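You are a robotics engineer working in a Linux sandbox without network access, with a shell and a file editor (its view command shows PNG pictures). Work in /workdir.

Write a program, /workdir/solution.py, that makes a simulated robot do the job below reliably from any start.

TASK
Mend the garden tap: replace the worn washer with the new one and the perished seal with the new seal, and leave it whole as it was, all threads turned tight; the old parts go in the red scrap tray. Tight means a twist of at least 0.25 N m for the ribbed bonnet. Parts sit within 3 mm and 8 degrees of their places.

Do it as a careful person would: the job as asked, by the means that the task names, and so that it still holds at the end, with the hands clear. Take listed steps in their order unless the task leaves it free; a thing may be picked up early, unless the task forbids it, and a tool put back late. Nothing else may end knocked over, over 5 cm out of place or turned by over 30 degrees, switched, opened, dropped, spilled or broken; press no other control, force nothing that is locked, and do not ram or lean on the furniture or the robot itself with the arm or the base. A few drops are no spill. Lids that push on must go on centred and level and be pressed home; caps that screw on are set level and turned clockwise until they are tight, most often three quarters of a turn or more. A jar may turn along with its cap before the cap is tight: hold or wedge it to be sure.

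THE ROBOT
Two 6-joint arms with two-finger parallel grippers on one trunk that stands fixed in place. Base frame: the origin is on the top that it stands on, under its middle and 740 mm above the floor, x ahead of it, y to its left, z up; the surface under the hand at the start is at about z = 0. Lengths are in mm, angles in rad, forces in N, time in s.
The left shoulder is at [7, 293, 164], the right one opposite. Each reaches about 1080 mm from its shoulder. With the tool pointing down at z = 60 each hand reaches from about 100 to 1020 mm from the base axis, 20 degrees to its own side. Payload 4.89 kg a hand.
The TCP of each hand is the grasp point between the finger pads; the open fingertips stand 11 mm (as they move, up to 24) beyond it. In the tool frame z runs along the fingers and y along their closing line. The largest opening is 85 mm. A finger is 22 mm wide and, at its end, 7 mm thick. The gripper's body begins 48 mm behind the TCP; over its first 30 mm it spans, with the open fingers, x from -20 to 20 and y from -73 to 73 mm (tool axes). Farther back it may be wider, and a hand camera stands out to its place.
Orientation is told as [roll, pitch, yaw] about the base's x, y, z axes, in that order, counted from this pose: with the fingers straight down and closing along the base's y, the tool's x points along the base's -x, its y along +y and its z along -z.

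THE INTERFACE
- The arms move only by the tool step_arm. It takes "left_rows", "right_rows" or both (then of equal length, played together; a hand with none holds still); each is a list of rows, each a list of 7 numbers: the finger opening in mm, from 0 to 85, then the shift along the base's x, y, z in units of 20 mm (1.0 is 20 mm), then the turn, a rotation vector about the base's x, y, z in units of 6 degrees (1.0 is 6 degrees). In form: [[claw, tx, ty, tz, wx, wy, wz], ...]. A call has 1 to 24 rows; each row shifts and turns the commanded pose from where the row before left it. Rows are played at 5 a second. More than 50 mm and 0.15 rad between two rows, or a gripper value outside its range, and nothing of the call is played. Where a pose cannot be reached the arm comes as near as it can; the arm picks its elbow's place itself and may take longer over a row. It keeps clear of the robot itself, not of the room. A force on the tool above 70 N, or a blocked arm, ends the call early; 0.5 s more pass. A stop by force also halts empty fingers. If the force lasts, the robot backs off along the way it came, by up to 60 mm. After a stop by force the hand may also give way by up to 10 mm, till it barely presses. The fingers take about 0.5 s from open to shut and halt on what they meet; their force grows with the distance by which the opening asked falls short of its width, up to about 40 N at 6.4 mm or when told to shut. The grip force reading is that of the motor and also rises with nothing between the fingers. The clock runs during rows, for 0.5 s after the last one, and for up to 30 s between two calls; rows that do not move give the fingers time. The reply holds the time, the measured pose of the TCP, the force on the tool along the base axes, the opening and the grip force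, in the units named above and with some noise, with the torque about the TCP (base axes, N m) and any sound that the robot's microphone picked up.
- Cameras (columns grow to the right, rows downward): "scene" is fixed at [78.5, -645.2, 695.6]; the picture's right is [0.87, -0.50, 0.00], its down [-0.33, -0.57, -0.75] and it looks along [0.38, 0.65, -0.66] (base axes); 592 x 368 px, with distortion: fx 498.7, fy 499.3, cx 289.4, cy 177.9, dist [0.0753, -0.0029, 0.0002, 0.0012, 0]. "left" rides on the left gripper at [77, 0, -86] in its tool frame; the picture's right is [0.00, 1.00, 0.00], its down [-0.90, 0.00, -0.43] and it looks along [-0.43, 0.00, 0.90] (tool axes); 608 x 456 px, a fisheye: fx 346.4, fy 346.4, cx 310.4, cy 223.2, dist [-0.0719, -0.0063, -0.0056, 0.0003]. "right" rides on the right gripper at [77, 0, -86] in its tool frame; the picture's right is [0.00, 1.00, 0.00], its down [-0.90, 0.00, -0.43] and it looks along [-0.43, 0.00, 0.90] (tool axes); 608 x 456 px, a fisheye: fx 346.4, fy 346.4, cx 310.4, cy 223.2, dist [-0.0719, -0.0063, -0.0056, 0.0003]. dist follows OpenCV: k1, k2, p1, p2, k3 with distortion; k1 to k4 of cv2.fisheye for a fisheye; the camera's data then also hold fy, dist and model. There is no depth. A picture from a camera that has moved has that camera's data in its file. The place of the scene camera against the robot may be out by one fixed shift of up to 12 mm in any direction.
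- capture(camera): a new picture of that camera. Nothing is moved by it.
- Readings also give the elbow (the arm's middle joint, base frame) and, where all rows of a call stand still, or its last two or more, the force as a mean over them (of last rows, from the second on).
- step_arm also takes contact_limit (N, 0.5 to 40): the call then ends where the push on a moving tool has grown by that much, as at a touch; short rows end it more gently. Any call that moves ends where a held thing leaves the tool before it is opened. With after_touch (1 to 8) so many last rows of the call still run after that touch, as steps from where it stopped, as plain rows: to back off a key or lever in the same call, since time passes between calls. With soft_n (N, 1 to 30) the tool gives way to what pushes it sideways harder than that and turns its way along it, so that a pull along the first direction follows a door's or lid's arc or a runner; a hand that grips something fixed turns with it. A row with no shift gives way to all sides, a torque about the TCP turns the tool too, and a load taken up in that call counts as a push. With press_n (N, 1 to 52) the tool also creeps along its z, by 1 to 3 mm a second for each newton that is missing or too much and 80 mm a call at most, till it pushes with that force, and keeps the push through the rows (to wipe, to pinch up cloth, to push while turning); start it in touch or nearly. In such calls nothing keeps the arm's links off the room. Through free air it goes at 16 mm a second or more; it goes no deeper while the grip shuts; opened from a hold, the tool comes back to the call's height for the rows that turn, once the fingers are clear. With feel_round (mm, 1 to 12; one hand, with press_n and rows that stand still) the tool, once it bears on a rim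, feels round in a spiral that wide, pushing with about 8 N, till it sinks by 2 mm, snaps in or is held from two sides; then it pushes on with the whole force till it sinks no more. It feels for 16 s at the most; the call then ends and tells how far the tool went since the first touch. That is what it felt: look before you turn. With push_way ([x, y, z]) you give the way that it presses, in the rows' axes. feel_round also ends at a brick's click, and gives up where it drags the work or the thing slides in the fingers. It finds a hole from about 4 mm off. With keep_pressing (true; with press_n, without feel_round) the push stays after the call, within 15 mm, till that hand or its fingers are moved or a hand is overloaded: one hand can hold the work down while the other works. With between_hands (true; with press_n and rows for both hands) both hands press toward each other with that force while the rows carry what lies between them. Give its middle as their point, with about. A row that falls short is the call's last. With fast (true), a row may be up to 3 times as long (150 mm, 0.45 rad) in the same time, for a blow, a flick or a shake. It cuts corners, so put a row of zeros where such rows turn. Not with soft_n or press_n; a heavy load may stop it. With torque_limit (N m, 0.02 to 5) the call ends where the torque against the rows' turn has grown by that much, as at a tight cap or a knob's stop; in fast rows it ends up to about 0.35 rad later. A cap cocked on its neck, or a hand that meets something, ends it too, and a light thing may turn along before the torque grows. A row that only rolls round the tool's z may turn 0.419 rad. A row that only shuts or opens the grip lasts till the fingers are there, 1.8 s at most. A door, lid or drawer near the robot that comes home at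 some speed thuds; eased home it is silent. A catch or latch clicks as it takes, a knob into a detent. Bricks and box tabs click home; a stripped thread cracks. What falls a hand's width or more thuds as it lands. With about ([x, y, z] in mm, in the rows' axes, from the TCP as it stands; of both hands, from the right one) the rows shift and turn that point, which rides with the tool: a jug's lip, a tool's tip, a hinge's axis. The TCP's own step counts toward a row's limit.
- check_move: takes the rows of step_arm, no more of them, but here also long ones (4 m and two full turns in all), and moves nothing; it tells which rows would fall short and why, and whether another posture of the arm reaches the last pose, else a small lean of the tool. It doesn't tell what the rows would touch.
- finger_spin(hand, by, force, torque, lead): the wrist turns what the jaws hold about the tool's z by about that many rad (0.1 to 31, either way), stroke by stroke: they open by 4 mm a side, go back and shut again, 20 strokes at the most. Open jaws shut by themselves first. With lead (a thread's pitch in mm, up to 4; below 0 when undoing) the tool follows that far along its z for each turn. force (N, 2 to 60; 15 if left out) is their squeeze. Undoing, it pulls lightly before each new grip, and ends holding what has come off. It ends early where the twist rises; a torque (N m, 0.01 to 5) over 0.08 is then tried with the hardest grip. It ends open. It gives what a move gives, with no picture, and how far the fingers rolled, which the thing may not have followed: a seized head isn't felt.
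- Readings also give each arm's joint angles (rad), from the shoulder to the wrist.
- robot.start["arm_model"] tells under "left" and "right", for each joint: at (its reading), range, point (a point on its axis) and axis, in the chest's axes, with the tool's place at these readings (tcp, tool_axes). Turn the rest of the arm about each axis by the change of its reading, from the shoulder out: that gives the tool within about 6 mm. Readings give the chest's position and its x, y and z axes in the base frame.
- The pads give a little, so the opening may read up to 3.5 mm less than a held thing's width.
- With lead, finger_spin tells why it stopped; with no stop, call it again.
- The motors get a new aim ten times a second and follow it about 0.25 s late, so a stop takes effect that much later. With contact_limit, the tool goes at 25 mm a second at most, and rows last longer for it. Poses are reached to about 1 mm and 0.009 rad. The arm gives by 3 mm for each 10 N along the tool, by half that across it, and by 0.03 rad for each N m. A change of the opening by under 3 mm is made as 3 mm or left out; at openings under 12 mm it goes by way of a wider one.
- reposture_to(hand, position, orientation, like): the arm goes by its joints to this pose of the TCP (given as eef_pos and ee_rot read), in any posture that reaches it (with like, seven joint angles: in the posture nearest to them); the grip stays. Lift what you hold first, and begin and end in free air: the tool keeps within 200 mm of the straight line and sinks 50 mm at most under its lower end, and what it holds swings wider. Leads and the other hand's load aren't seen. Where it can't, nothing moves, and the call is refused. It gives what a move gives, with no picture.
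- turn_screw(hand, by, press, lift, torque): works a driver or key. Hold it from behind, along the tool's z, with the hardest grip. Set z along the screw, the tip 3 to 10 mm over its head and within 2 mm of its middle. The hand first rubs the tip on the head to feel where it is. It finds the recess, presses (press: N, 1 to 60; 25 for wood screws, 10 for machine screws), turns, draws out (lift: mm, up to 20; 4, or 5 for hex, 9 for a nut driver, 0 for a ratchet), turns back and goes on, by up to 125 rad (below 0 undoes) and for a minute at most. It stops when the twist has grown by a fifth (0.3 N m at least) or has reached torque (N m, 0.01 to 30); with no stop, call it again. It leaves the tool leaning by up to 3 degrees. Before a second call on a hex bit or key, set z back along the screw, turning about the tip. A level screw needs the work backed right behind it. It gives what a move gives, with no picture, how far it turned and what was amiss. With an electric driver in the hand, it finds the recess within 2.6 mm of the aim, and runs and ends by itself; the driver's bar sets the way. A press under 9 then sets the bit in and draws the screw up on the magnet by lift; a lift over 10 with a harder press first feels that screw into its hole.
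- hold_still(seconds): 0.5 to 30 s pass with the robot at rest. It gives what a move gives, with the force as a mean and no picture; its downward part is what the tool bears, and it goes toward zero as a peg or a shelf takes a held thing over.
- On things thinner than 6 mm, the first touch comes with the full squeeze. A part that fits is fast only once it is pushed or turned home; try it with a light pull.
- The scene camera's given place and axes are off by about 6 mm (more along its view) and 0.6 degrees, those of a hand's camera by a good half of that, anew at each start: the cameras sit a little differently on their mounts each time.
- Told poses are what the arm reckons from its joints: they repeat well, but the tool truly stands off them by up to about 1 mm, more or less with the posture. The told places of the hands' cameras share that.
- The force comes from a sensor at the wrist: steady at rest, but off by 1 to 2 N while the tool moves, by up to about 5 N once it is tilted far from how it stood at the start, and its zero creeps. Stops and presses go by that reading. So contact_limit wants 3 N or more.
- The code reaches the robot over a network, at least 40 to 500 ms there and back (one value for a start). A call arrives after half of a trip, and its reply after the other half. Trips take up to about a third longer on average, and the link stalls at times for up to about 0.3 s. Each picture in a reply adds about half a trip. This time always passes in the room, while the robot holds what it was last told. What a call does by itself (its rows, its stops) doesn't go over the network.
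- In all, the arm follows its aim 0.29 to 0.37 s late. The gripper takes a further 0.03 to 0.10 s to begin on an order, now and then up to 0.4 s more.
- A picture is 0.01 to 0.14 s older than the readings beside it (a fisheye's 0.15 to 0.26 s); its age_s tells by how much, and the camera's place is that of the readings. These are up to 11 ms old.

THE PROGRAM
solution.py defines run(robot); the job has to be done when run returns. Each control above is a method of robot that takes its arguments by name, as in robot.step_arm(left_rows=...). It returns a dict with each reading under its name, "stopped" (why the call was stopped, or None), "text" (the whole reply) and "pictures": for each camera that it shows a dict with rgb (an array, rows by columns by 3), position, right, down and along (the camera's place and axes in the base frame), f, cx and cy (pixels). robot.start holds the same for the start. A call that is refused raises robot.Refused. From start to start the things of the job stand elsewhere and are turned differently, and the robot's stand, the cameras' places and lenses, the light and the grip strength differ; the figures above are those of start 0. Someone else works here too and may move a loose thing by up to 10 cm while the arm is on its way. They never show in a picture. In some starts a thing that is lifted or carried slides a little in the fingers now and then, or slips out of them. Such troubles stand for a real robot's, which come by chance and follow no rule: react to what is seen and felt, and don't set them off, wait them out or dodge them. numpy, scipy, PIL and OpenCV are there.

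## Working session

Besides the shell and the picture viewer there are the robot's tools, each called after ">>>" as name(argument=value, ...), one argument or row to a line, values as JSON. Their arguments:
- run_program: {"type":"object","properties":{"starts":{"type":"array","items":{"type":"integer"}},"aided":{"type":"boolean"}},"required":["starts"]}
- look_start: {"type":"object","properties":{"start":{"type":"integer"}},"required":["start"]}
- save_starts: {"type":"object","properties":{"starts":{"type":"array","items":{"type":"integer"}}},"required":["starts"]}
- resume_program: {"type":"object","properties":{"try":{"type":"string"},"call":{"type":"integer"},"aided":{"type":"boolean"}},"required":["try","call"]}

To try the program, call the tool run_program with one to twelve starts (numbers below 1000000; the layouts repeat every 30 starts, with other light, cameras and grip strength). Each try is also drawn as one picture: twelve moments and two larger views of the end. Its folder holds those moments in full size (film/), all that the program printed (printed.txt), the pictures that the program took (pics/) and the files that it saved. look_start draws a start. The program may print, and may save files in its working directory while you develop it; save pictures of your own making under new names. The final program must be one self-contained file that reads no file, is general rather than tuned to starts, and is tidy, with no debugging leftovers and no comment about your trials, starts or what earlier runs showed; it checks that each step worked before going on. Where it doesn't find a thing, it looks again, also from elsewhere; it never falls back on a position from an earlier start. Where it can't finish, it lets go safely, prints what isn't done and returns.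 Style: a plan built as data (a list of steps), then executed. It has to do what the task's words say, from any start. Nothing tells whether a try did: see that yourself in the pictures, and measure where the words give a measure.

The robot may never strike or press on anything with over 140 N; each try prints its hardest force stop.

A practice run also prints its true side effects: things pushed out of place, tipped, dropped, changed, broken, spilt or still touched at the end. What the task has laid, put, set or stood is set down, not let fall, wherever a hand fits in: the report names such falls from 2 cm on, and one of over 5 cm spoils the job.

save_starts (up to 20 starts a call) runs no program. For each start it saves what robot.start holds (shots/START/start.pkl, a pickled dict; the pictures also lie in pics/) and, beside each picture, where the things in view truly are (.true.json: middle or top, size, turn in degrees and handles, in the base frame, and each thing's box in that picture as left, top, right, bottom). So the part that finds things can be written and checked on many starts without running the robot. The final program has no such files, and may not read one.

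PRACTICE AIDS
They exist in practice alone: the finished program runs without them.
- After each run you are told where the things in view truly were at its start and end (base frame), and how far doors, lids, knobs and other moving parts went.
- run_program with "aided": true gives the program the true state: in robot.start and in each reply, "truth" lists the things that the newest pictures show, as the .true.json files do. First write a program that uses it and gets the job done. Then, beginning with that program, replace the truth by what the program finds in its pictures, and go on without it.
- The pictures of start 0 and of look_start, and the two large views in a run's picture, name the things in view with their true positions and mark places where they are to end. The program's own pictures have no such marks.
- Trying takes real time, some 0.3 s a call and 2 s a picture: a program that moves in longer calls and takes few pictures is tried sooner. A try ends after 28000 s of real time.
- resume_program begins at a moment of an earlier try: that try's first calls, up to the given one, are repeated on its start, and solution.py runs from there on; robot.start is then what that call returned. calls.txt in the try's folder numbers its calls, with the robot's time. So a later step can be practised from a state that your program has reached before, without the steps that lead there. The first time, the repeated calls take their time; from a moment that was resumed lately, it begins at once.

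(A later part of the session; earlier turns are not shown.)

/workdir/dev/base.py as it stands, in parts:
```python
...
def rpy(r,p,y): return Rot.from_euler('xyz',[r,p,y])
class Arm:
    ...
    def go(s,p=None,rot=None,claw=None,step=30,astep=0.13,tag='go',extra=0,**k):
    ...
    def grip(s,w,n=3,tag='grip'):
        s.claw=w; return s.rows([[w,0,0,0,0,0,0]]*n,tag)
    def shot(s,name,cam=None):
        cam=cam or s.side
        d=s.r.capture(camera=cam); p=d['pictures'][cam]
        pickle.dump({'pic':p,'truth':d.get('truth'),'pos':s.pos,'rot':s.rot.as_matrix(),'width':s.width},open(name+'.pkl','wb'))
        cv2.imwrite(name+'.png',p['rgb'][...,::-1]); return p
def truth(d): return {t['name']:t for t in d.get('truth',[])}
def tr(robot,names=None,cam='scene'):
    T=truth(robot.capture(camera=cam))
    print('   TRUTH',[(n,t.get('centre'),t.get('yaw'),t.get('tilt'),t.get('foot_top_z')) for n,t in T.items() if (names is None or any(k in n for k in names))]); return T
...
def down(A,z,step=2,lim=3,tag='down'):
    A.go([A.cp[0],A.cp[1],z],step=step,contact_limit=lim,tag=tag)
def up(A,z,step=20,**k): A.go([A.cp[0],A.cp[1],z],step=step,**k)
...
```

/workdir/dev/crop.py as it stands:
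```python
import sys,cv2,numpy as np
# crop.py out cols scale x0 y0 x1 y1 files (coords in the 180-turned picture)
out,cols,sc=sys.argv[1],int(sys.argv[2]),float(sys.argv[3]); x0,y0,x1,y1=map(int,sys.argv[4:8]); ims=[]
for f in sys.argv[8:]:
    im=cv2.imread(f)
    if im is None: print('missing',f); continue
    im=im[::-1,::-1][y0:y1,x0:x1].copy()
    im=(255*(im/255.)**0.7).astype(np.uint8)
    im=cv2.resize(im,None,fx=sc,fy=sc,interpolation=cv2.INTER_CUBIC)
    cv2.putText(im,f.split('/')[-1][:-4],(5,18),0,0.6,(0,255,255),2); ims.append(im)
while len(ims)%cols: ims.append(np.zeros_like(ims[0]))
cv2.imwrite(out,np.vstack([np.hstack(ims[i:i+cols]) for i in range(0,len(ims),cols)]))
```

View /workdir/v/a.png

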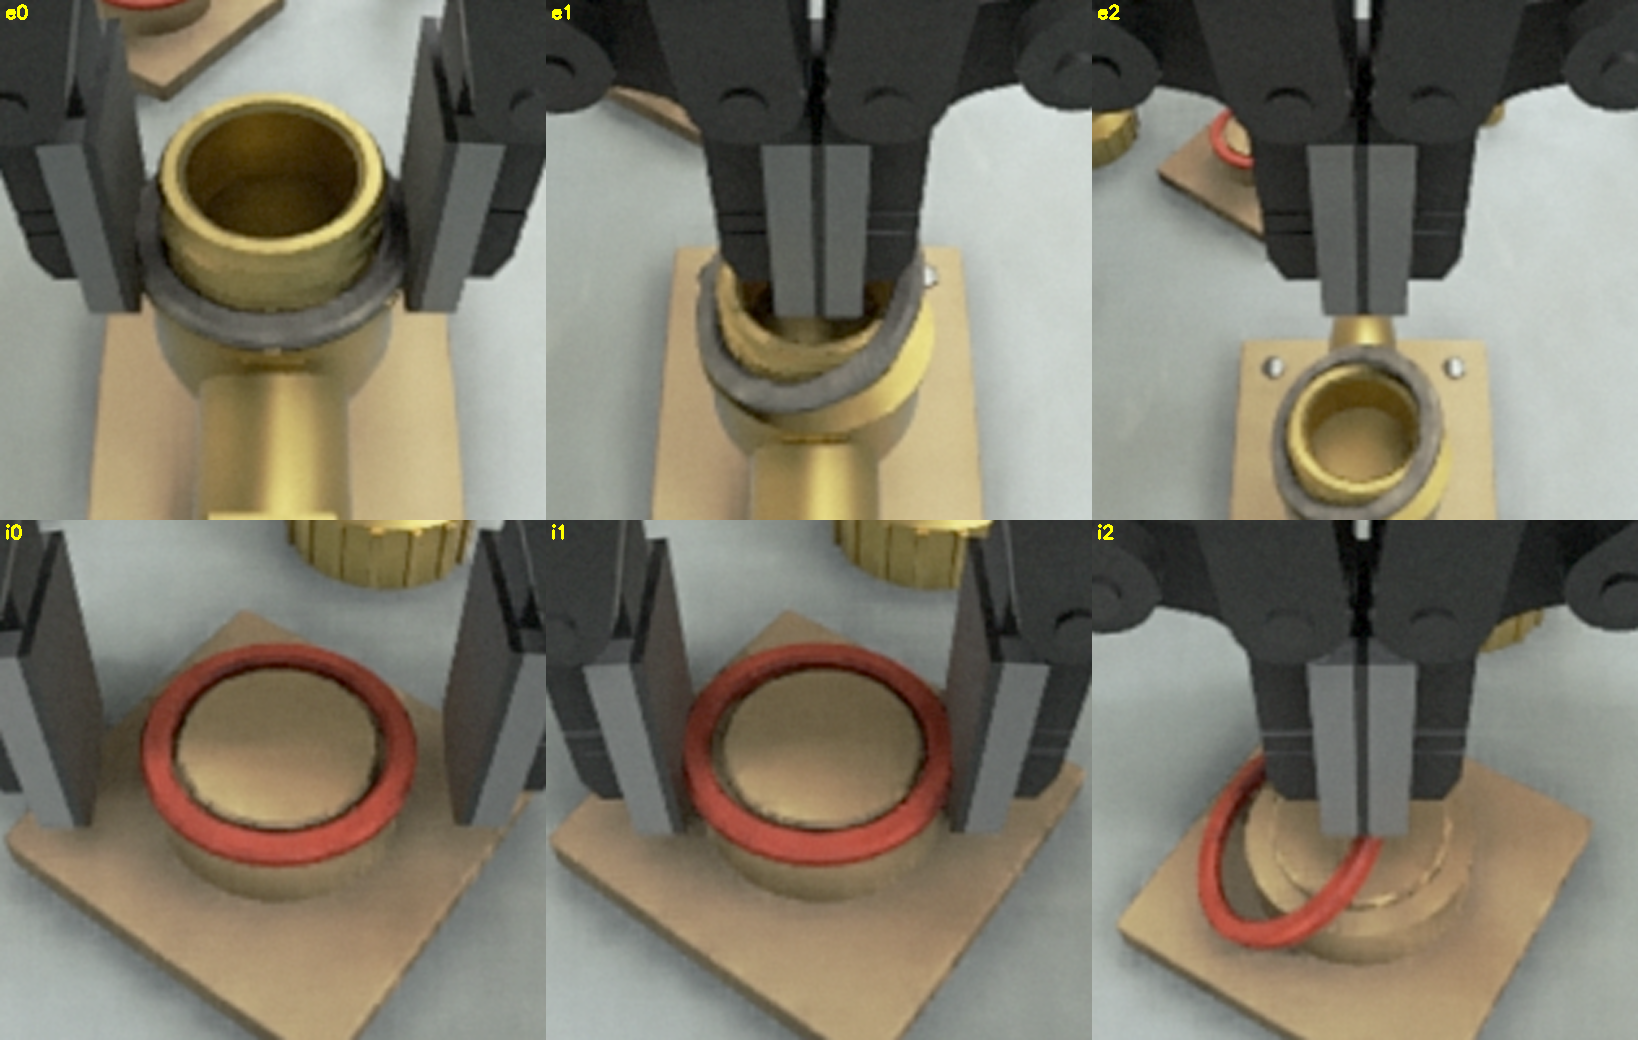

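```bash
cd /workdir; cat > dev/e7.py <<'EOF'
def run(robot):
    A=Arm(robot,'right'); Y=rpy(0,0,-1.57); Z=rpy(0,0,0); A.claw=50
    A.go([268,-50,112.3],Y)
    A.grip(42,2)
    for w in (39,36,33): A.grip(w,3); A.shot(f'e{w}')
    for z in (114,117,121,126,132,140): up(A,z,3); tr(robot,['perished'],'right'); A.shot(f'u{z}')
    A.grip(50); up(A,190)
    A.go([307,-209,190],Z,claw=50); A.go([307,-209,43.5]); A.grip(42,2)
    for w in (39,36): A.grip(w,3); A.shot(f'i{w}')
    for z in (45,48,52,58): up(A,z,3); tr(robot,['new seal','bobbin'],'right'); A.shot(f'j{z}')
EOF
cat dev/base.py dev/e7.py > solution.py
```

```text
(no output)
```

>>> resume_program(
  try="008_start0",
  call=204,
  aided=true,
)

```text
start 0: the program ran to its end; ended at 443 s after 47 calls; force stops 0; side effects: none; picture: runs/010_start0/film.png
truly, at the start (base frame, mm): new washer middle [427.0, -39.0, 16.0], turned 81.0 degrees; new seal middle [307.0, -209.0, 21.0], turned -127.0 degrees; ribbed bonnet middle [268.0, -50.0, 110.0], turned -90.0 degrees; blue handwheel middle [268.0, -50.0, 152.0], turned -90.0 degrees; perished seal middle [268.0, -50.0, 90.0], turned -90.0 degrees; tap scrap top [288.0, 200.0, 4.0], turned -90.0 degrees; garden tap leaflet middle [560.0, -97.0, 133.0], turned -92.0 degrees; red scrap tray middle [288.0, 200.0, 11.0], turned -90.0 degrees; single bobbin block middle [307.0, -209.0, 11.0], turned -127.0 degrees
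truly, at the end (base frame, mm): new washer middle [427.0, -39.0, 16.0], turned 81.0 degrees; new seal middle [307.0, -209.0, 21.0], turned -127.0 degrees; brass spindle middle [221.0, -241.0, 30.0], turned -2.0 degrees; ribbed bonnet middle [380.0, -230.0, 19.0], turned 150.0 degrees; blue handwheel middle [400.0, -140.0, 11.0], turned -90.0 degrees; worn washer middle [287.0, 224.0, 20.0], turned 0.0 degrees; perished seal middle [267.0, -50.0, 90.0], turned -90.0 degrees; tap scrap top [288.0, 200.0, 4.0], turned -90.0 degrees; single bobbin block middle [307.0, -209.0, 11.0], turned -127.0 degrees; garden tap leaflet middle [560.0, -97.0, 133.0], turned -92.0 degrees; lid middle [678.0, 430.0, 153.0], turned -90.0 degrees; red scrap tray middle [288.0, 200.0, 11.0], turned -90.0 degrees; penetrating oil can middle [678.0, 430.0, 81.0], turned -90.0 degrees
 TRUTH [('perished seal', [267.0, -50.0, 90.0], -90.0, 0, [88.0, 92.0])]
go right t 413.1 pos [268.4 -50.2 131.8] rot [-0.004, -0.005, -1.569] F [ 0.6  0.2 -1.2] T [-0.02  0.08  0.01] w 31.5 gf 0.2 stop None
   TRUTH [('perished seal', [267.0, -50.0, 90.0], -90.0, 0, [88.0, 92.0])]
go right t 415.9 pos [268.2 -50.  139.6] rot [-0.004, -0.005, -1.569] F [ 0.2 -0.2 -0.8] T [0.03 0.03 0.  ] w 31.5 gf 0.0 stop None
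   TRUTH [('perished seal', [267.0, -50.0, 90.0], -90.0, 0, [88.0, 92.0])]
grip right t 418.9 pos [268.2 -50.  139.5] rot [-0.004, -0.005, -1.569] F [ 0.  -0.5 -1.3] T [0.07 0.01 0.  ] w 50.8 gf 0.1 stop None
go right t 420.5 pos [268.2 -50.1 189.6] rot [-0.004, -0.005, -1.569] F [-0.8 -0.5 -0.7] T [ 0.08 -0.1   0.  ] w 50.8 gf 0.1 stop None
go right t 424.2 pos [ 307.  -208.6  189.2] rot [0.002, 0.002, 0.002] F [ 0.  -0.4 -1.6] T [0.06 0.02 0.01] w 50.8 gf 0.1 stop None
go right t 426.2 pos [ 306.7 -209.2   43.6] rot [0.0, 0.004, 0.0] F [ 0.6 -1.1 -0.6] T [0.17 0.09 0.02] w 50.4 gf 0.2 stop None
grip right t 427.9 pos [ 306.6 -209.2   43.6] rot [0.0, 0.002, 0.0] F [ 1.1 -0.9 -0.3] T [0.13 0.16 0.02] w 42.3 gf 0.0 stop None
grip right t 429.5 pos [ 306.7 -209.2   43.6] rot [0.0, 0.002, 0.0] F [ 0.7 -1.1 -0.1] T [0.16 0.11 0.03] w 39.5 gf 0.1 stop None
grip right t 431.8 pos [ 306.5 -209.2   44.5] rot [0.0, 0.002, 0.0] F [ 0.3 -0.7  2.3] T [0.1  0.12 0.  ] w 36.4 gf 0.0 stop None
go right t 433.6 pos [ 306.5 -209.2   44.5] rot [0.0, 0.002, 0.0] F [ 0.6 -0.6  0.1] T [0.1  0.08 0.01] w 36.8 gf 0.5 stop None
   TRUTH [('new seal', [307.0, -209.0, 21.0], -127.0, 0, [19.0, 23.0]), ('single bobbin block', [307.0, -209.0, 11.0], -127.0, 0, [0.0, 22.0])]
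go right t 436.2 pos [ 306.4 -209.2   47.5] rot [0.0, 0.002, 0.0] F [-0.4 -0.6 -1. ] T [ 0.09 -0.06  0.  ] w 36.4 gf 0.0 stop None
   TRUTH [('new seal', [307.0, -209.0, 21.0], -127.0, 0, [19.0, 23.0]), ('single bobbin block', [307.0, -209.0, 11.0], -127.0, 0, [0.0, 22.0])]
go right t 438.9 pos [ 307.  -208.7   51.4] rot [0.0, 0.002, 0.0] F [ 0.4 -0.6 -0.8] T [0.12 0.07 0.  ] w 36.4 gf 0.1 stop None
   TRUTH [('new seal', [307.0, -209.0, 21.0], -127.0, 0, [19.0, 23.0]), ('single bobbin block', [307.0, -209.0, 11.0], -127.0, 0, [0.0, 22.0])]
go right t 441.5 pos [ 307.1 -208.5   57.9] rot [0.0, 0.002, 0.0] F [ 0.  -0.5 -0.4] T [0.07 0.   0.  ] w 36.4 gf 0.0 stop None
   TRUTH [('new seal', [307.0, -209.0, 21.0], -127.0, 0, [19.0, 23.0]), ('single bobbin block', [307.0, -209.0, 11.0], -127.0, 0, [0.0, 22.0])]
```

```bash
cd /workdir; R=$(ls -d runs/* | tail -1); grep -v '^      \["stopped' $R/printed.txt | sed 's/rot \[[^]]*\]//; s/right t//' | cut -c1-170 | head -50;  python3 dev/crop.py v/a.png 5 2.2 210 90 380 250 $R/{e39,e36,e33,u114,u117,u121,u126,u132,u140,i39,i36,j45,j48,j52,j58}.png
```

```text
go  393.0 pos [268.7 -50.1 112.1]  F [ 0.3 -0.8 -0.4] T [0.13 0.05 0.  ] w 50.4 gf 0.0 stop None
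grip  394.6 pos [268.8 -50.  112.1]  F [ 0.4 -0.5 -0.6] T [0.1  0.06 0.01] w 42.3 gf 0.1 stop None
grip  396.3 pos [268.8 -50.  112. ]  F [ 0.  -0.5 -0.8] T [0.08 0.01 0.01] w 39.2 gf 0.0 stop None
grip  398.5 pos [268.8 -50.  112.2]  F [-0.1 -1.3 -0.1] T [0.18 0.02 0.02] w 36.8 gf 1.4 stop None
grip  400.9 pos [268.9 -49.8 114.6]  F [ 1.2 -1.2  7.7] T [0.08 0.11 0.02] w 31.8 gf 1.2 stop None
go  402.8 pos [268.4 -49.9 114.7]  F [ 0.9 -0.8  2.3] T [ 0.12 -0.07  0.  ] w 31.5 gf 0.9 stop None
   TRUTH [('perished seal', [267.0, -50.0, 90.0], -90.0, 0, [88.0, 92.0])]
go  405.2 pos [268.3 -50.1 116.4]  F [-0.3  0.2 -0.8] T [-0.01 -0.03  0.01] w 31.5 gf 0.0 stop None
   TRUTH [('perished seal', [267.0, -50.0, 90.0], -90.0, 0, [88.0, 92.0])]
go  407.8 pos [268.4 -50.3 120.4]  F [ 0.   0.  -0.7] T [0.01 0.01 0.  ] w 31.5 gf 0.0 stop None
   TRUTH [('perished seal', [267.0, -50.0, 90.0], -90.0, 0, [88.0, 92.0])]
go  410.5 pos [268.1 -50.2 125.8]  F [-0.3 -1.1 -1.4] T [ 0.17 -0.02  0.02] w 31.5 gf 0.0 stop None
   TRUTH [('perished seal', [267.0, -50.0, 90.0], -90.0, 0, [88.0, 92.0])]
go  413.1 pos [268.4 -50.2 131.8]  F [ 0.6  0.2 -1.2] T [-0.02  0.08  0.01] w 31.5 gf 0.2 stop None
   TRUTH [('perished seal', [267.0, -50.0, 90.0], -90.0, 0, [88.0, 92.0])]
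go  415.9 pos [268.2 -50.  139.6]  F [ 0.2 -0.2 -0.8] T [0.03 0.03 0.  ] w 31.5 gf 0.0 stop None
   TRUTH [('perished seal', [267.0, -50.0, 90.0], -90.0, 0, [88.0, 92.0])]
grip  418.9 pos [268.2 -50.  139.5]  F [ 0.  -0.5 -1.3] T [0.07 0.01 0.  ] w 50.8 gf 0.1 stop None
go  420.5 pos [268.2 -50.1 189.6]  F [-0.8 -0.5 -0.7] T [ 0.08 -0.1   0.  ] w 50.8 gf 0.1 stop None
go  424.2 pos [ 307.  -208.6  189.2]  F [ 0.  -0.4 -1.6] T [0.06 0.02 0.01] w 50.8 gf 0.1 stop None
go  426.2 pos [ 306.7 -209.2   43.6]  F [ 0.6 -1.1 -0.6] T [0.17 0.09 0.02] w 50.4 gf 0.2 stop None
grip  427.9 pos [ 306.6 -209.2   43.6]  F [ 1.1 -0.9 -0.3] T [0.13 0.16 0.02] w 42.3 gf 0.0 stop None
grip  429.5 pos [ 306.7 -209.2   43.6]  F [ 0.7 -1.1 -0.1] T [0.16 0.11 0.03] w 39.5 gf 0.1 stop None
grip  431.8 pos [ 306.5 -209.2   44.5]  F [ 0.3 -0.7  2.3] T [0.1  0.12 0.  ] w 36.4 gf 0.0 stop None
go  433.6 pos [ 306.5 -209.2   44.5]  F [ 0.6 -0.6  0.1] T [0.1  0.08 0.01] w 36.8 gf 0.5 stop None
   TRUTH [('new seal', [307.0, -209.0, 21.0], -127.0, 0, [19.0, 23.0]), ('single bobbin block', [307.0, -209.0, 11.0], -127.0, 0, [0.0, 22.0])]
go  436.2 pos [ 306.4 -209.2   47.5]  F [-0.4 -0.6 -1. ] T [ 0.09 -0.06  0.  ] w 36.4 gf 0.0 stop None
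   TRUTH [('new seal', [307.0, -209.0, 21.0], -127.0, 0, [19.0, 23.0]), ('single bobbin block', [307.0, -209.0, 11.0], -127.0, 0, [0.0, 22.0])]
go  438.9 pos [ 307.  -208.7   51.4]  F [ 0.4 -0.6 -0.8] T [0.12 0.07 0.  ] w 36.4 gf 0.1 stop None
   TRUTH [('new seal', [307.0, -209.0, 21.0], -127.0, 0, [19.0, 23.0]), ('single bobbin block', [307.0, -209.0, 11.0], -127.0, 0, [0.0, 22.0])]
go  441.5 pos [ 307.1 -208.5   57.9]  F [ 0.  -0.5 -0.4] T [0.07 0.   0.  ] w 36.4 gf 0.0 stop None
   TRUTH [('new seal', [307.0, -209.0, 21.0], -127.0, 0, [19.0, 23.0]), ('single bobbin block', [307.0, -209.0, 11.0], -127.0, 0, [0.0, 22.0])]
```

View /workdir/v/a.png

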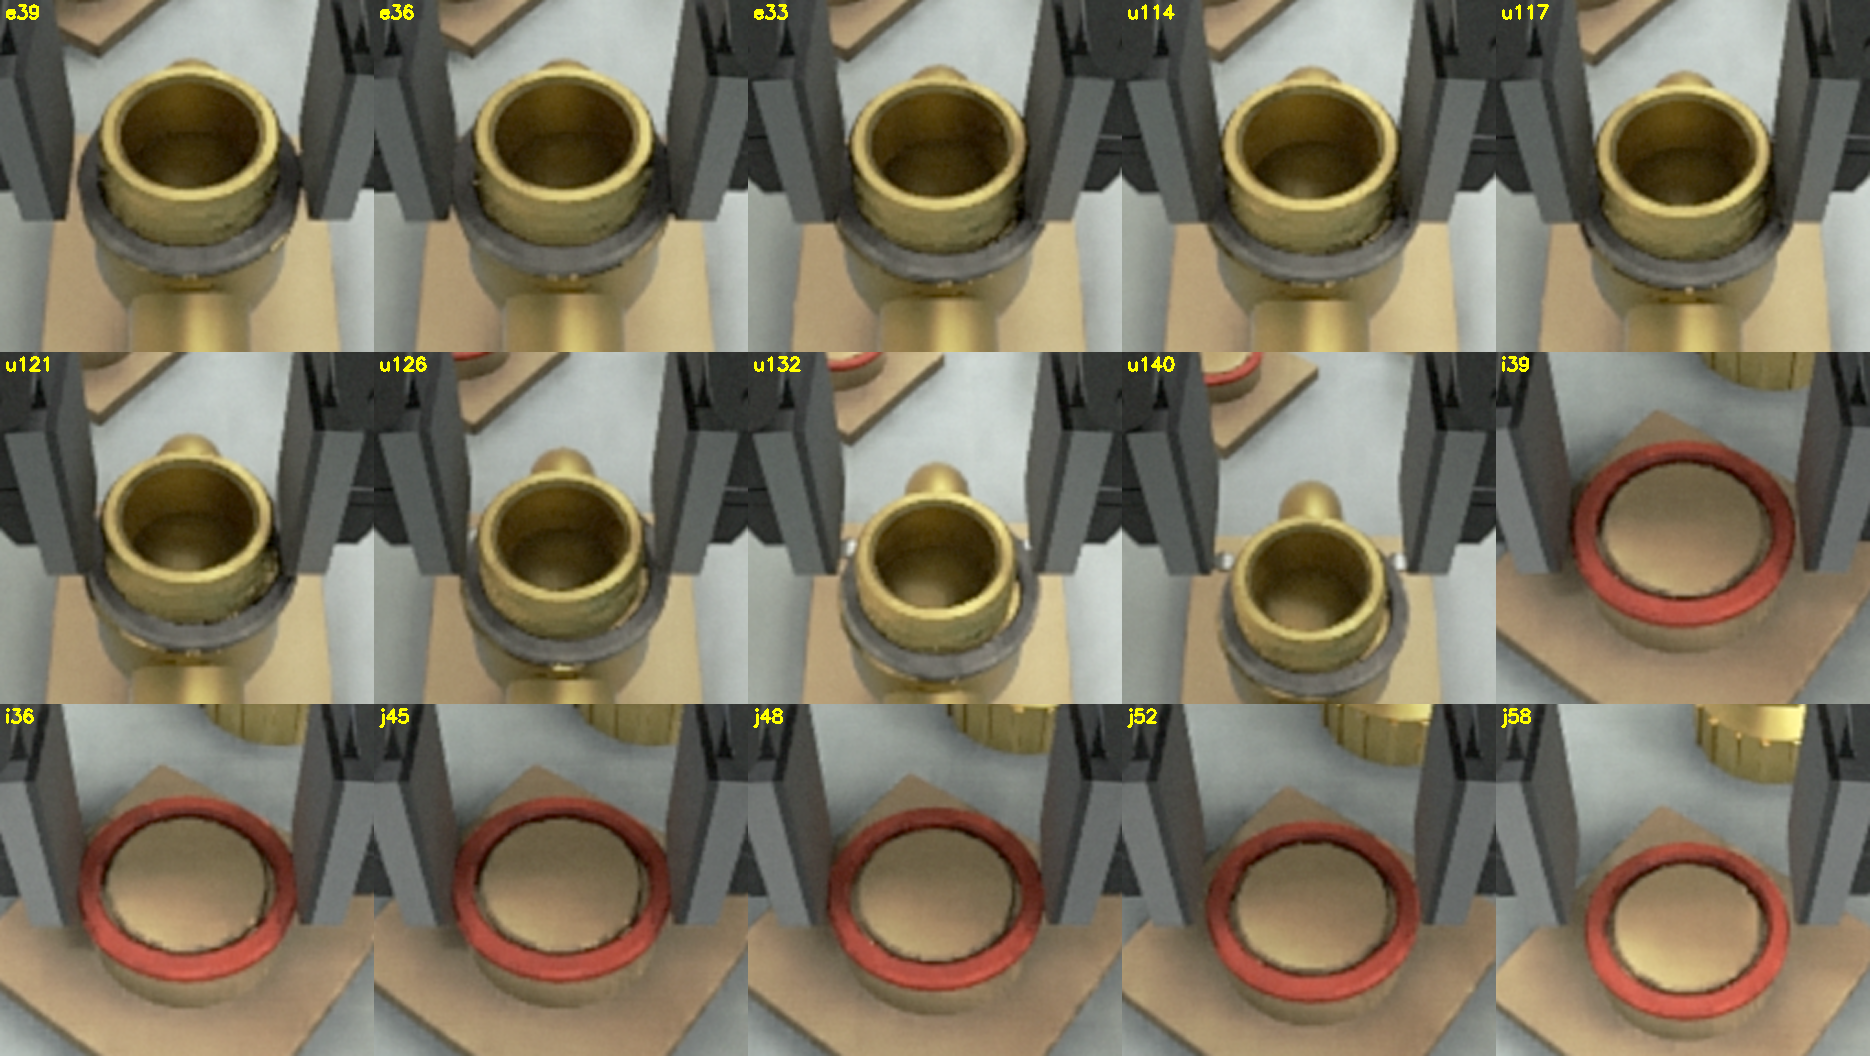

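```bash
cd /workdir; cat > dev/e7.py <<'EOF'
def run(robot):
    A=Arm(robot,'right'); Y=rpy(0,0,-1.57); Z=rpy(0,0,0); A.claw=50
    A.go([268,-50,105],Y)
    A.grip(40,2)
    for w in (35.5,): A.grip(w,3); A.shot(f'e36')
    for i,z in enumerate((108,113,120,130,150)): up(A,z,3); tr(robot,['perished'],'right'); A.shot(f'u{i}')
    up(A,190); A.go([288,175,180],Z); A.shot('u5'); tr(robot,['perished'],'right'); A.go([288,175,40]); down(A,20); A.grip(45); up(A,190)
    A.go([307,-209,190],Z,claw=50); A.go([307,-209,35]); A.grip(40,2)
    for w in (35.5,): A.grip(w,3); A.shot(f'i36')
    for i,z in enumerate((38,43,50,60,80)): up(A,z,3); tr(robot,['new seal','bobbin'],'right'); A.shot(f'j{i}')
    up(A,190); A.go([268,-50,190],Y); A.go([268,-50,135]); A.shot('j5'); tr(robot,['new seal'],'right'); down(A,95); tr(robot,['new'],'right'); A.shot('j6'); A.grip(48); up(A,200); tr(robot,['seal'])
EOF
cat dev/base.py dev/e7.py > solution.py
```

```text
(no output)
```

>>> resume_program(
  try="008_start0",
  call=204,
  aided=true,
)

```text
start 0: the program ran to its end; ended at 469 s after 58 calls; force stops 0; side effects: none; picture: runs/011_start0/film.png
truly, at the start (base frame, mm): new washer middle [427.0, -39.0, 16.0], turned 81.0 degrees; new seal middle [307.0, -209.0, 21.0], turned -127.0 degrees; ribbed bonnet middle [268.0, -50.0, 110.0], turned -90.0 degrees; blue handwheel middle [268.0, -50.0, 152.0], turned -90.0 degrees; perished seal middle [268.0, -50.0, 90.0], turned -90.0 degrees; tap scrap top [288.0, 200.0, 4.0], turned -90.0 degrees; garden tap leaflet middle [560.0, -97.0, 133.0], turned -92.0 degrees; red scrap tray middle [288.0, 200.0, 11.0], turned -90.0 degrees; single bobbin block middle [307.0, -209.0, 11.0], turned -127.0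 degrees
truly, at the end (base frame, mm): new washer middle [427.0, -39.0, 16.0], turned 81.0 degrees; new seal middle [306.0, -208.0, 22.0], turned -123.0 degrees; brass spindle middle [221.0, -241.0, 30.0], turned -2.0 degrees; ribbed bonnet middle [380.0, -230.0, 19.0], turned 150.0 degrees; blue handwheel middle [400.0, -140.0, 11.0], turned -90.0 degrees; worn washer middle [287.0, 224.0, 20.0], turned 0.0 degrees; perished seal middle [267.0, -50.0, 90.0], turned -90.0 degrees; tap scrap top [288.0, 200.0, 4.0], turned -90.0 degrees; single bobbin block middle [307.0, -210.0, 11.0], turned -127.0 degrees; garden tap leaflet middle [560.0, -97.0, 133.0], turned -92.0 degrees; red scrap tray middle [288.0, 200.0, 11.0], turned -90.0 degrees; lid middle [678.0, 430.0, 153.0], turned -90.0 degrees; penetrating oil can middle [678.0, 430.0, 81.0], turned -90.0 degrees
1 pos [ 307.2 -208.6   49.2] rot [0.0, 0.002, -0.002] F [-0.2 -0.5 -0.4] T [ 0.09 -0.02 -0.01] w 35.7 gf 0.0 stop stopped in row 3 (right hand): the held thing left the tool; the commanded pose is now the measured one
      ['stopped in row 3 (right hand): the held thing left the tool; the commanded pose is now the measured one']
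   TRUTH [('new seal', [306.0, -208.0, 22.0], -123.0, 3, [19.0, 25.0]), ('single bobbin block', [307.0, -210.0, 11.0], -127.0, 0, [0.0, 22.0])]
go right t 446.2 pos [ 307.1 -208.7   60. ] rot [0.0, 0.002, -0.002] F [-0.4 -0.5 -0.6] T [ 0.08 -0.05  0.  ] w 35.7 gf 0.0 stop None
   TRUTH [('new seal', [306.0, -208.0, 22.0], -123.0, 3, [19.0, 25.0]), ('single bobbin block', [307.0, -210.0, 11.0], -127.0, 0, [0.0, 22.0])]
go right t 449.8 pos [ 306.9 -208.5   80.3] rot [0.0, 0.002, -0.002] F [ 0.2 -0.5 -0.6] T [ 0.08  0.04 -0.01] w 35.7 gf 0.1 stop None
   TRUTH [('new seal', [306.0, -208.0, 22.0], -123.0, 3, [19.0, 25.0]), ('single bobbin block', [307.0, -210.0, 11.0], -127.0, 0, [0.0, 22.0])]
go right t 453.2 pos [ 306.8 -208.6  189.9] rot [0.0, 0.0, -0.002] F [ 0.2 -0.7 -0.5] T [0.12 0.03 0.  ] w 35.7 gf 0.1 stop None
go right t 456.9 pos [268.1 -50.4 190.5] rot [-0.002, -0.004, -1.569] F [ 0.4 -0.9 -0.9] T [0.16 0.06 0.01] w 35.7 gf 0.0 stop None
go right t 458.3 pos [268.1 -49.9 135.1] rot [-0.002, -0.006, -1.569] F [-0.5 -0.6 -0.4] T [ 0.09 -0.06  0.01] w 35.7 gf 0.1 stop None
   TRUTH [('new seal', [306.0, -208.0, 22.0], -123.0, 3, [19.0, 25.0])]
down right t 462.9 pos [268.4 -49.9 114.5] rot [-0.002, -0.004, -1.569] F [ 0.  -0.5  0.5] T [0.1  0.01 0.02] w 35.7 gf 0.2 stop stopped in row 13 (right hand): the force on the tool changed by as much as was asked; the commanded pose now lies on the row's line, as far along as the tool got
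      ["stopped in row 13 (right hand): the force on the tool changed by as much as was asked; the commanded pose now lies on the row's line, as far along as the tool got"]
   TRUTH [('new washer', [427.0, -39.0, 16.0], 81.0, 0, [0.0, 33.0]), ('new seal', [306.0, -208.0, 22.0], -123.0, 3, [19.0, 25.0])]
grip right t 465.9 pos [268.3 -50.  114.5] rot [-0.002, -0.004, -1.569] F [ 0.  -0.3  0. ] T [0.06 0.01 0.01] w 48.6 gf 0.0 stop None
go right t 468.0 pos [268.3 -49.9 199.6] rot [-0.002, -0.004, -1.569] F [ 0.2 -0.6 -0.1] T [0.1  0.04 0.  ] w 48.6 gf 0.1 stop None
   TRUTH [('new seal', [306.0, -208.0, 22.0], -123.0, 3, [19.0, 25.0]), ('perished seal', [267.0, -50.0, 90.0], -90.0, 0, [88.0, 92.0])]
```

```bash
cd /workdir; R=$(ls -d runs/* | tail -1); grep -v '^      \["stopped' $R/printed.txt | sed 's/rot \[[^]]*\]//; s/right t//' | cut -c1-150 | head -36;  python3 dev/crop.py v/a.png 5 2.2 210 90 380 250 $R/{e36,u0,u1,u2,u3,u4,u5,i36,j0,j1,j2,j3,j4,j5,j6}.png
```

```text
go  392.9 pos [268.6 -50.2 104.3]  F [-0.2 -0.7 -0.5] T [ 0.1  -0.03  0.02] w 50.4 gf 0.0 stop None
grip  394.6 pos [268.4 -50.  104.4]  F [ 0.1 -0.3 -0.8] T [0.05 0.03 0.02] w 40.2 gf 0.1 stop None
grip  396.4 pos [268.3 -50.  104.3]  F [-1.  -0.4 -0.2] T [ 0.07 -0.09  0.03] w 36.8 gf 4.9 stop None
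go  398.3 pos [268.3 -50.  104.4]  F [ 0.7  1.  -9.3] T [ 0.07 -0.05  0.  ] w 36.8 gf 5.4 stop None
   TRUTH [('perished seal', [268.0, -50.0, 90.0], -90.0, 0, [88.0, 92.0])]
go  400.9 pos [268.3 -50.  104.6]  F [  4.1   3.4 -19.2] T [ 0.2  -0.01  0.  ] w 36.8 gf 19.2 stop None
   TRUTH [('perished seal', [269.0, -49.0, 95.0], -90.0, 1, [93.0, 97.0])]
go  403.0 pos [268.3 -50.1 114. ]  F [-0.2 -0.3 -1.1] T [ 0.04 -0.02 -0.01] w 36.8 gf 3.7 stop stopped in row 1 (right hand): the held thing left the 
      ['stopped in row 1 (right hand): the held thing left the tool; the commanded pose is now the measured one']
   TRUTH [('perished seal', [268.0, -50.0, 95.0], -90.0, 0, [93.0, 97.0])]
go  406.4 pos [268.2 -50.  130.2]  F [ 0.1 -1.1 -0.8] T [0.18 0.03 0.  ] w 35.7 gf 0.0 stop None
   TRUTH [('perished seal', [267.0, -50.0, 90.0], -90.0, 0, [88.0, 92.0])]
go  410.0 pos [267.8 -50.5 150.5]  F [-0.2 -0.6 -0.8] T [0.11 0.   0.  ] w 35.7 gf 0.1 stop None
   TRUTH [('perished seal', [267.0, -50.0, 90.0], -90.0, 0, [88.0, 92.0])]
go  412.6 pos [267.8 -50.4 190.9]  F [ 0.5 -0.5 -0.8] T [0.08 0.08 0.01] w 35.7 gf 0.1 stop None
go  416.3 pos [287.9 174.8 179.5]  F [ 0.1 -1.1 -0.7] T [0.16 0.   0.02] w 35.7 gf 0.0 stop None
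   TRUTH [('perished seal', [267.0, -50.0, 90.0], -90.0, 0, [88.0, 92.0])]
go  419.4 pos [287.8 174.4  40.1]  F [ 0.2 -0.3 -0.5] T [0.04 0.04 0.02] w 35.7 gf 0.0 stop None
down  422.1 pos [287.7 174.6  27.1]  F [-0.2 -0.4 -0.4] T [0.04 0.   0.03] w 35.7 gf 0.1 stop stopped in row 9 (right hand): the force on the tool cha
grip  423.8 pos [287.7 174.6  27. ]  F [ 0.   0.  -0.7] T [0.01 0.01 0.03] w 44.8 gf 0.1 stop None
go  426.6 pos [287.9 174.7 190.5]  F [-0.1 -0.2 -0.9] T [ 0.04 -0.01  0.01] w 44.8 gf 0.0 stop None
go  430.3 pos [ 306.6 -208.3  189.4]  F [-0.2  0.1 -0.5] T [-0.03 -0.01  0.01] w 50.8 gf 0.1 stop None
go  432.5 pos [ 307.1 -209.1   35.5]  F [-0.1  0.3 -0.7] T [-0.03  0.01  0.02] w 50.8 gf 0.0 stop None
grip  434.2 pos [ 307.1 -209.2   35.5]  F [ 0.   0.4 -0.8] T [-0.05  0.02  0.01] w 40.9 gf 0.1 stop None
grip  436.0 pos [ 307.1 -209.2   35.5]  F [ 0.   0.  -0.4] T [0.   0.02 0.01] w 37.4 gf 5.6 stop None
go  437.9 pos [ 307.  -209.3   38.2]  F [ 0.  -0.3 -0.9] T [0.05 0.01 0.  ] w 36.8 gf 2.5 stop None
   TRUTH [('new seal', [307.0, -209.0, 21.0], -127.0, 1, [19.0, 24.0]), ('single bobbin block', [307.0, -209.0, 11.0], -127.0, 0, [0.0, 22.0])]
go  440.6 pos [ 307.3 -208.7   43. ]  F [-0.4 -1.2 -0.6] T [ 0.17 -0.03  0.  ] w 36.4 gf 1.0 stop stopped in row 2 (right hand): the held thing left t
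      ['stopped in row 2 (right hand): the held thing left the tool; the commanded pose is now the measured one']
   TRUTH [('new seal', [306.0, -208.0, 22.0], -123.0, 3, [19.0, 25.0]), ('single bobbin block', [307.0, -210.0, 11.0], -127.0, 0, [0.0, 22.0])]
go  443.1 pos [ 307.2 -208.6   49.2]  F [-0.2 -0.5 -0.4] T [ 0.09 -0.02 -0.01] w 35.7 gf 0.0 stop stopped in row 3 (right hand): the held thing left t
      ['stopped in row 3 (right hand): the held thing left the tool; the commanded pose is now the measured one']
   TRUTH [('new seal', [306.0, -208.0, 22.0], -123.0, 3, [19.0, 25.0]), ('single bobbin block', [307.0, -210.0, 11.0], -127.0, 0, [0.0, 22.0])]
go  446.2 pos [ 307.1 -208.7   60. ]  F [-0.4 -0.5 -0.6] T [ 0.08 -0.05  0.  ] w 35.7 gf 0.0 stop None
   TRUTH [('new seal', [306.0, -208.0, 22.0], -123.0, 3, [19.0, 25.0]), ('single bobbin block', [307.0, -210.0, 11.0], -127.0, 0, [0.0, 22.0])]
go  449.8 pos [ 306.9 -208.5   80.3]  F [ 0.2 -0.5 -0.6] T [ 0.08  0.04 -0.01] w 35.7 gf 0.1 stop None
```

View /workdir/v/a.png

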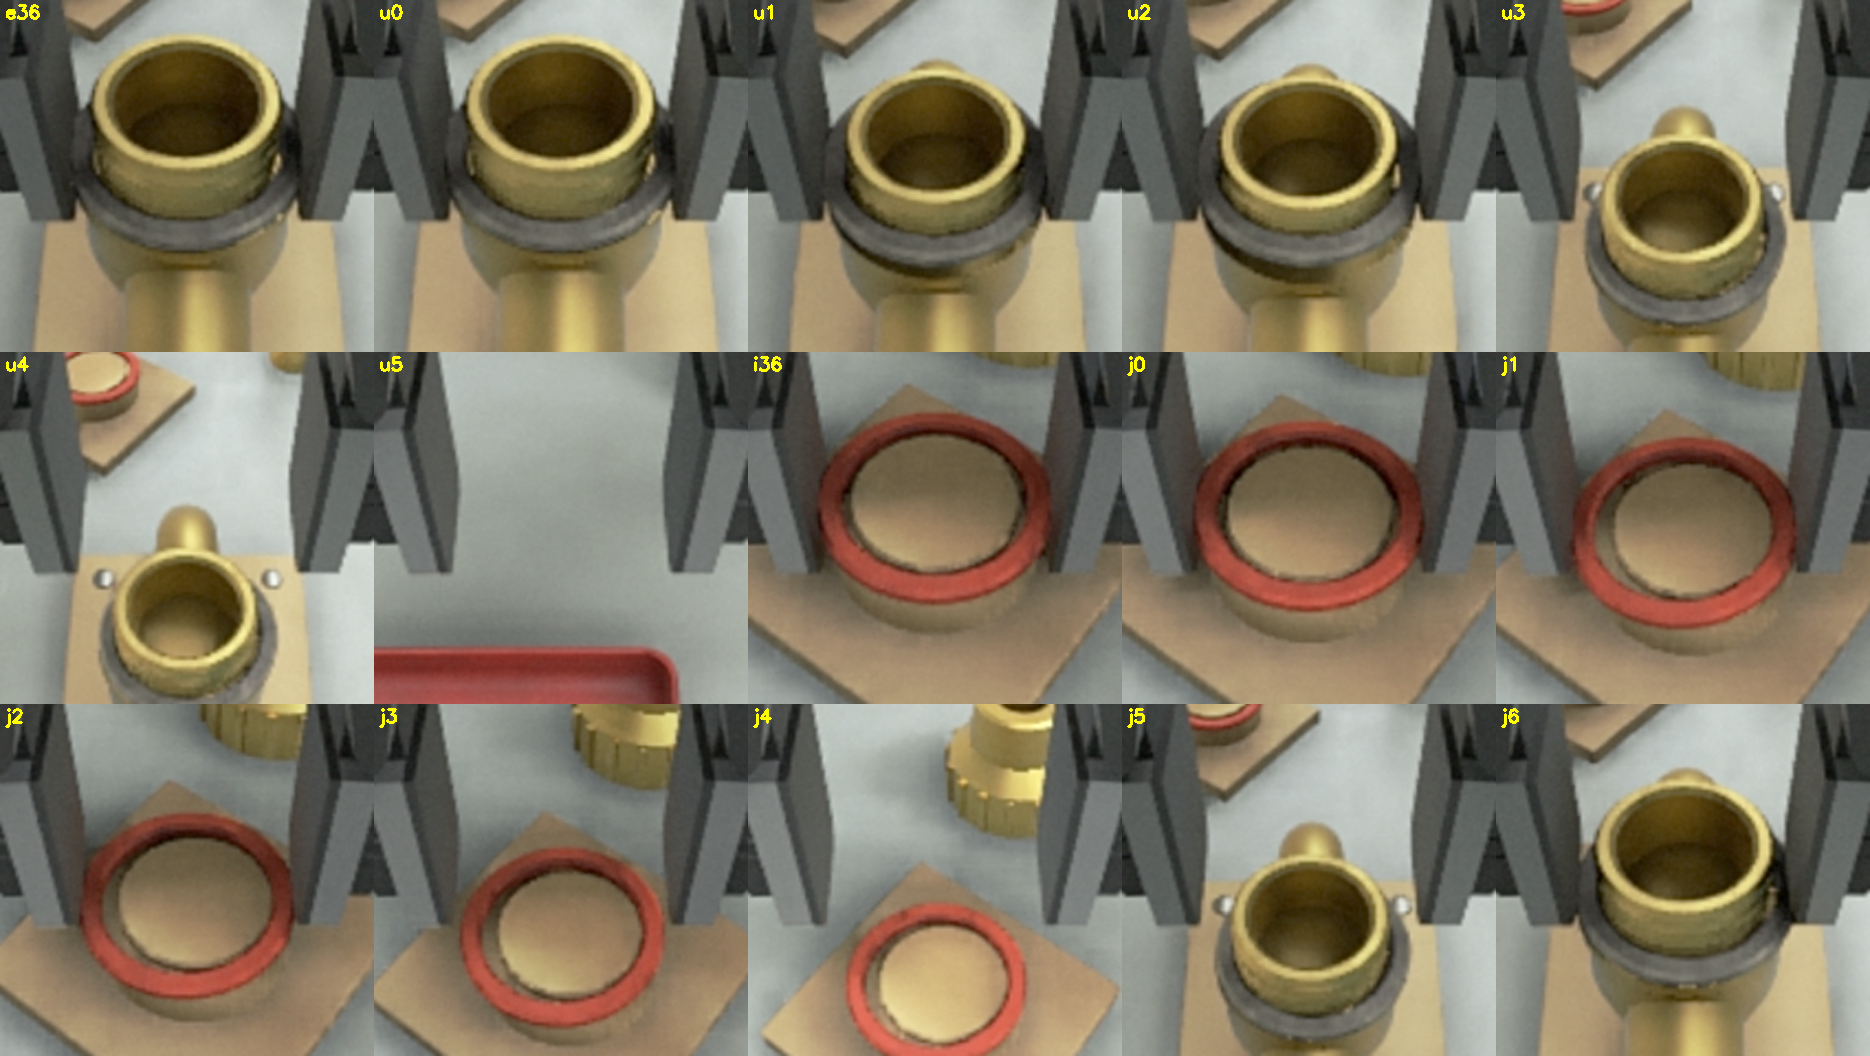

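```bash
cd /workdir; cat > dev/e8.py <<'EOF'
def run(robot):
    t0=time.time()
    T=truth(robot.start); c=np.array(T['new seal']['centre']); 
    par={431:(38,33),355:(38,30),387:(34,33),305:(34,0),357:(39,0),381:(33,31)}[int(c[0])]
    print('PAR',par)
    A=Arm(robot,'right'); Z=rpy(0,0,0); A.claw=50
    A.go([c[0],c[1],330],step=45)
    for k in range(2):
        A.go([c[0],c[1],60],claw=50,step=45); A.go([c[0],c[1],par[0]])
        A.grip(40,2); A.grip(par[1],3); A.shot(f'a{k}'); tr(robot,['new seal'],'right')
        up(A,par[0]+6,3 if k==0 else 6); A.shot(f'b{k}'); tr(robot,['new seal','bobb'],'right')
        up(A,par[0]+16,3 if k==0 else 10); A.shot(f'c{k}'); tr(robot,['new seal','bobb'],'right')
        A.grip(par[1],15); T=tr(robot,['new seal','bobb'],'right')
        if A.width>36: 
            down(A,par[0]-3); A.grip(50)
        A.grip(50); up(A,70); T=tr(robot,['new seal'],'right'); c=T['new seal']['centre']
        if T['new seal']['tilt']>5: break
    print('real',time.time()-t0)
EOF
cat dev/base.py dev/e8.py > solution.py
```

```text
(no output)
```

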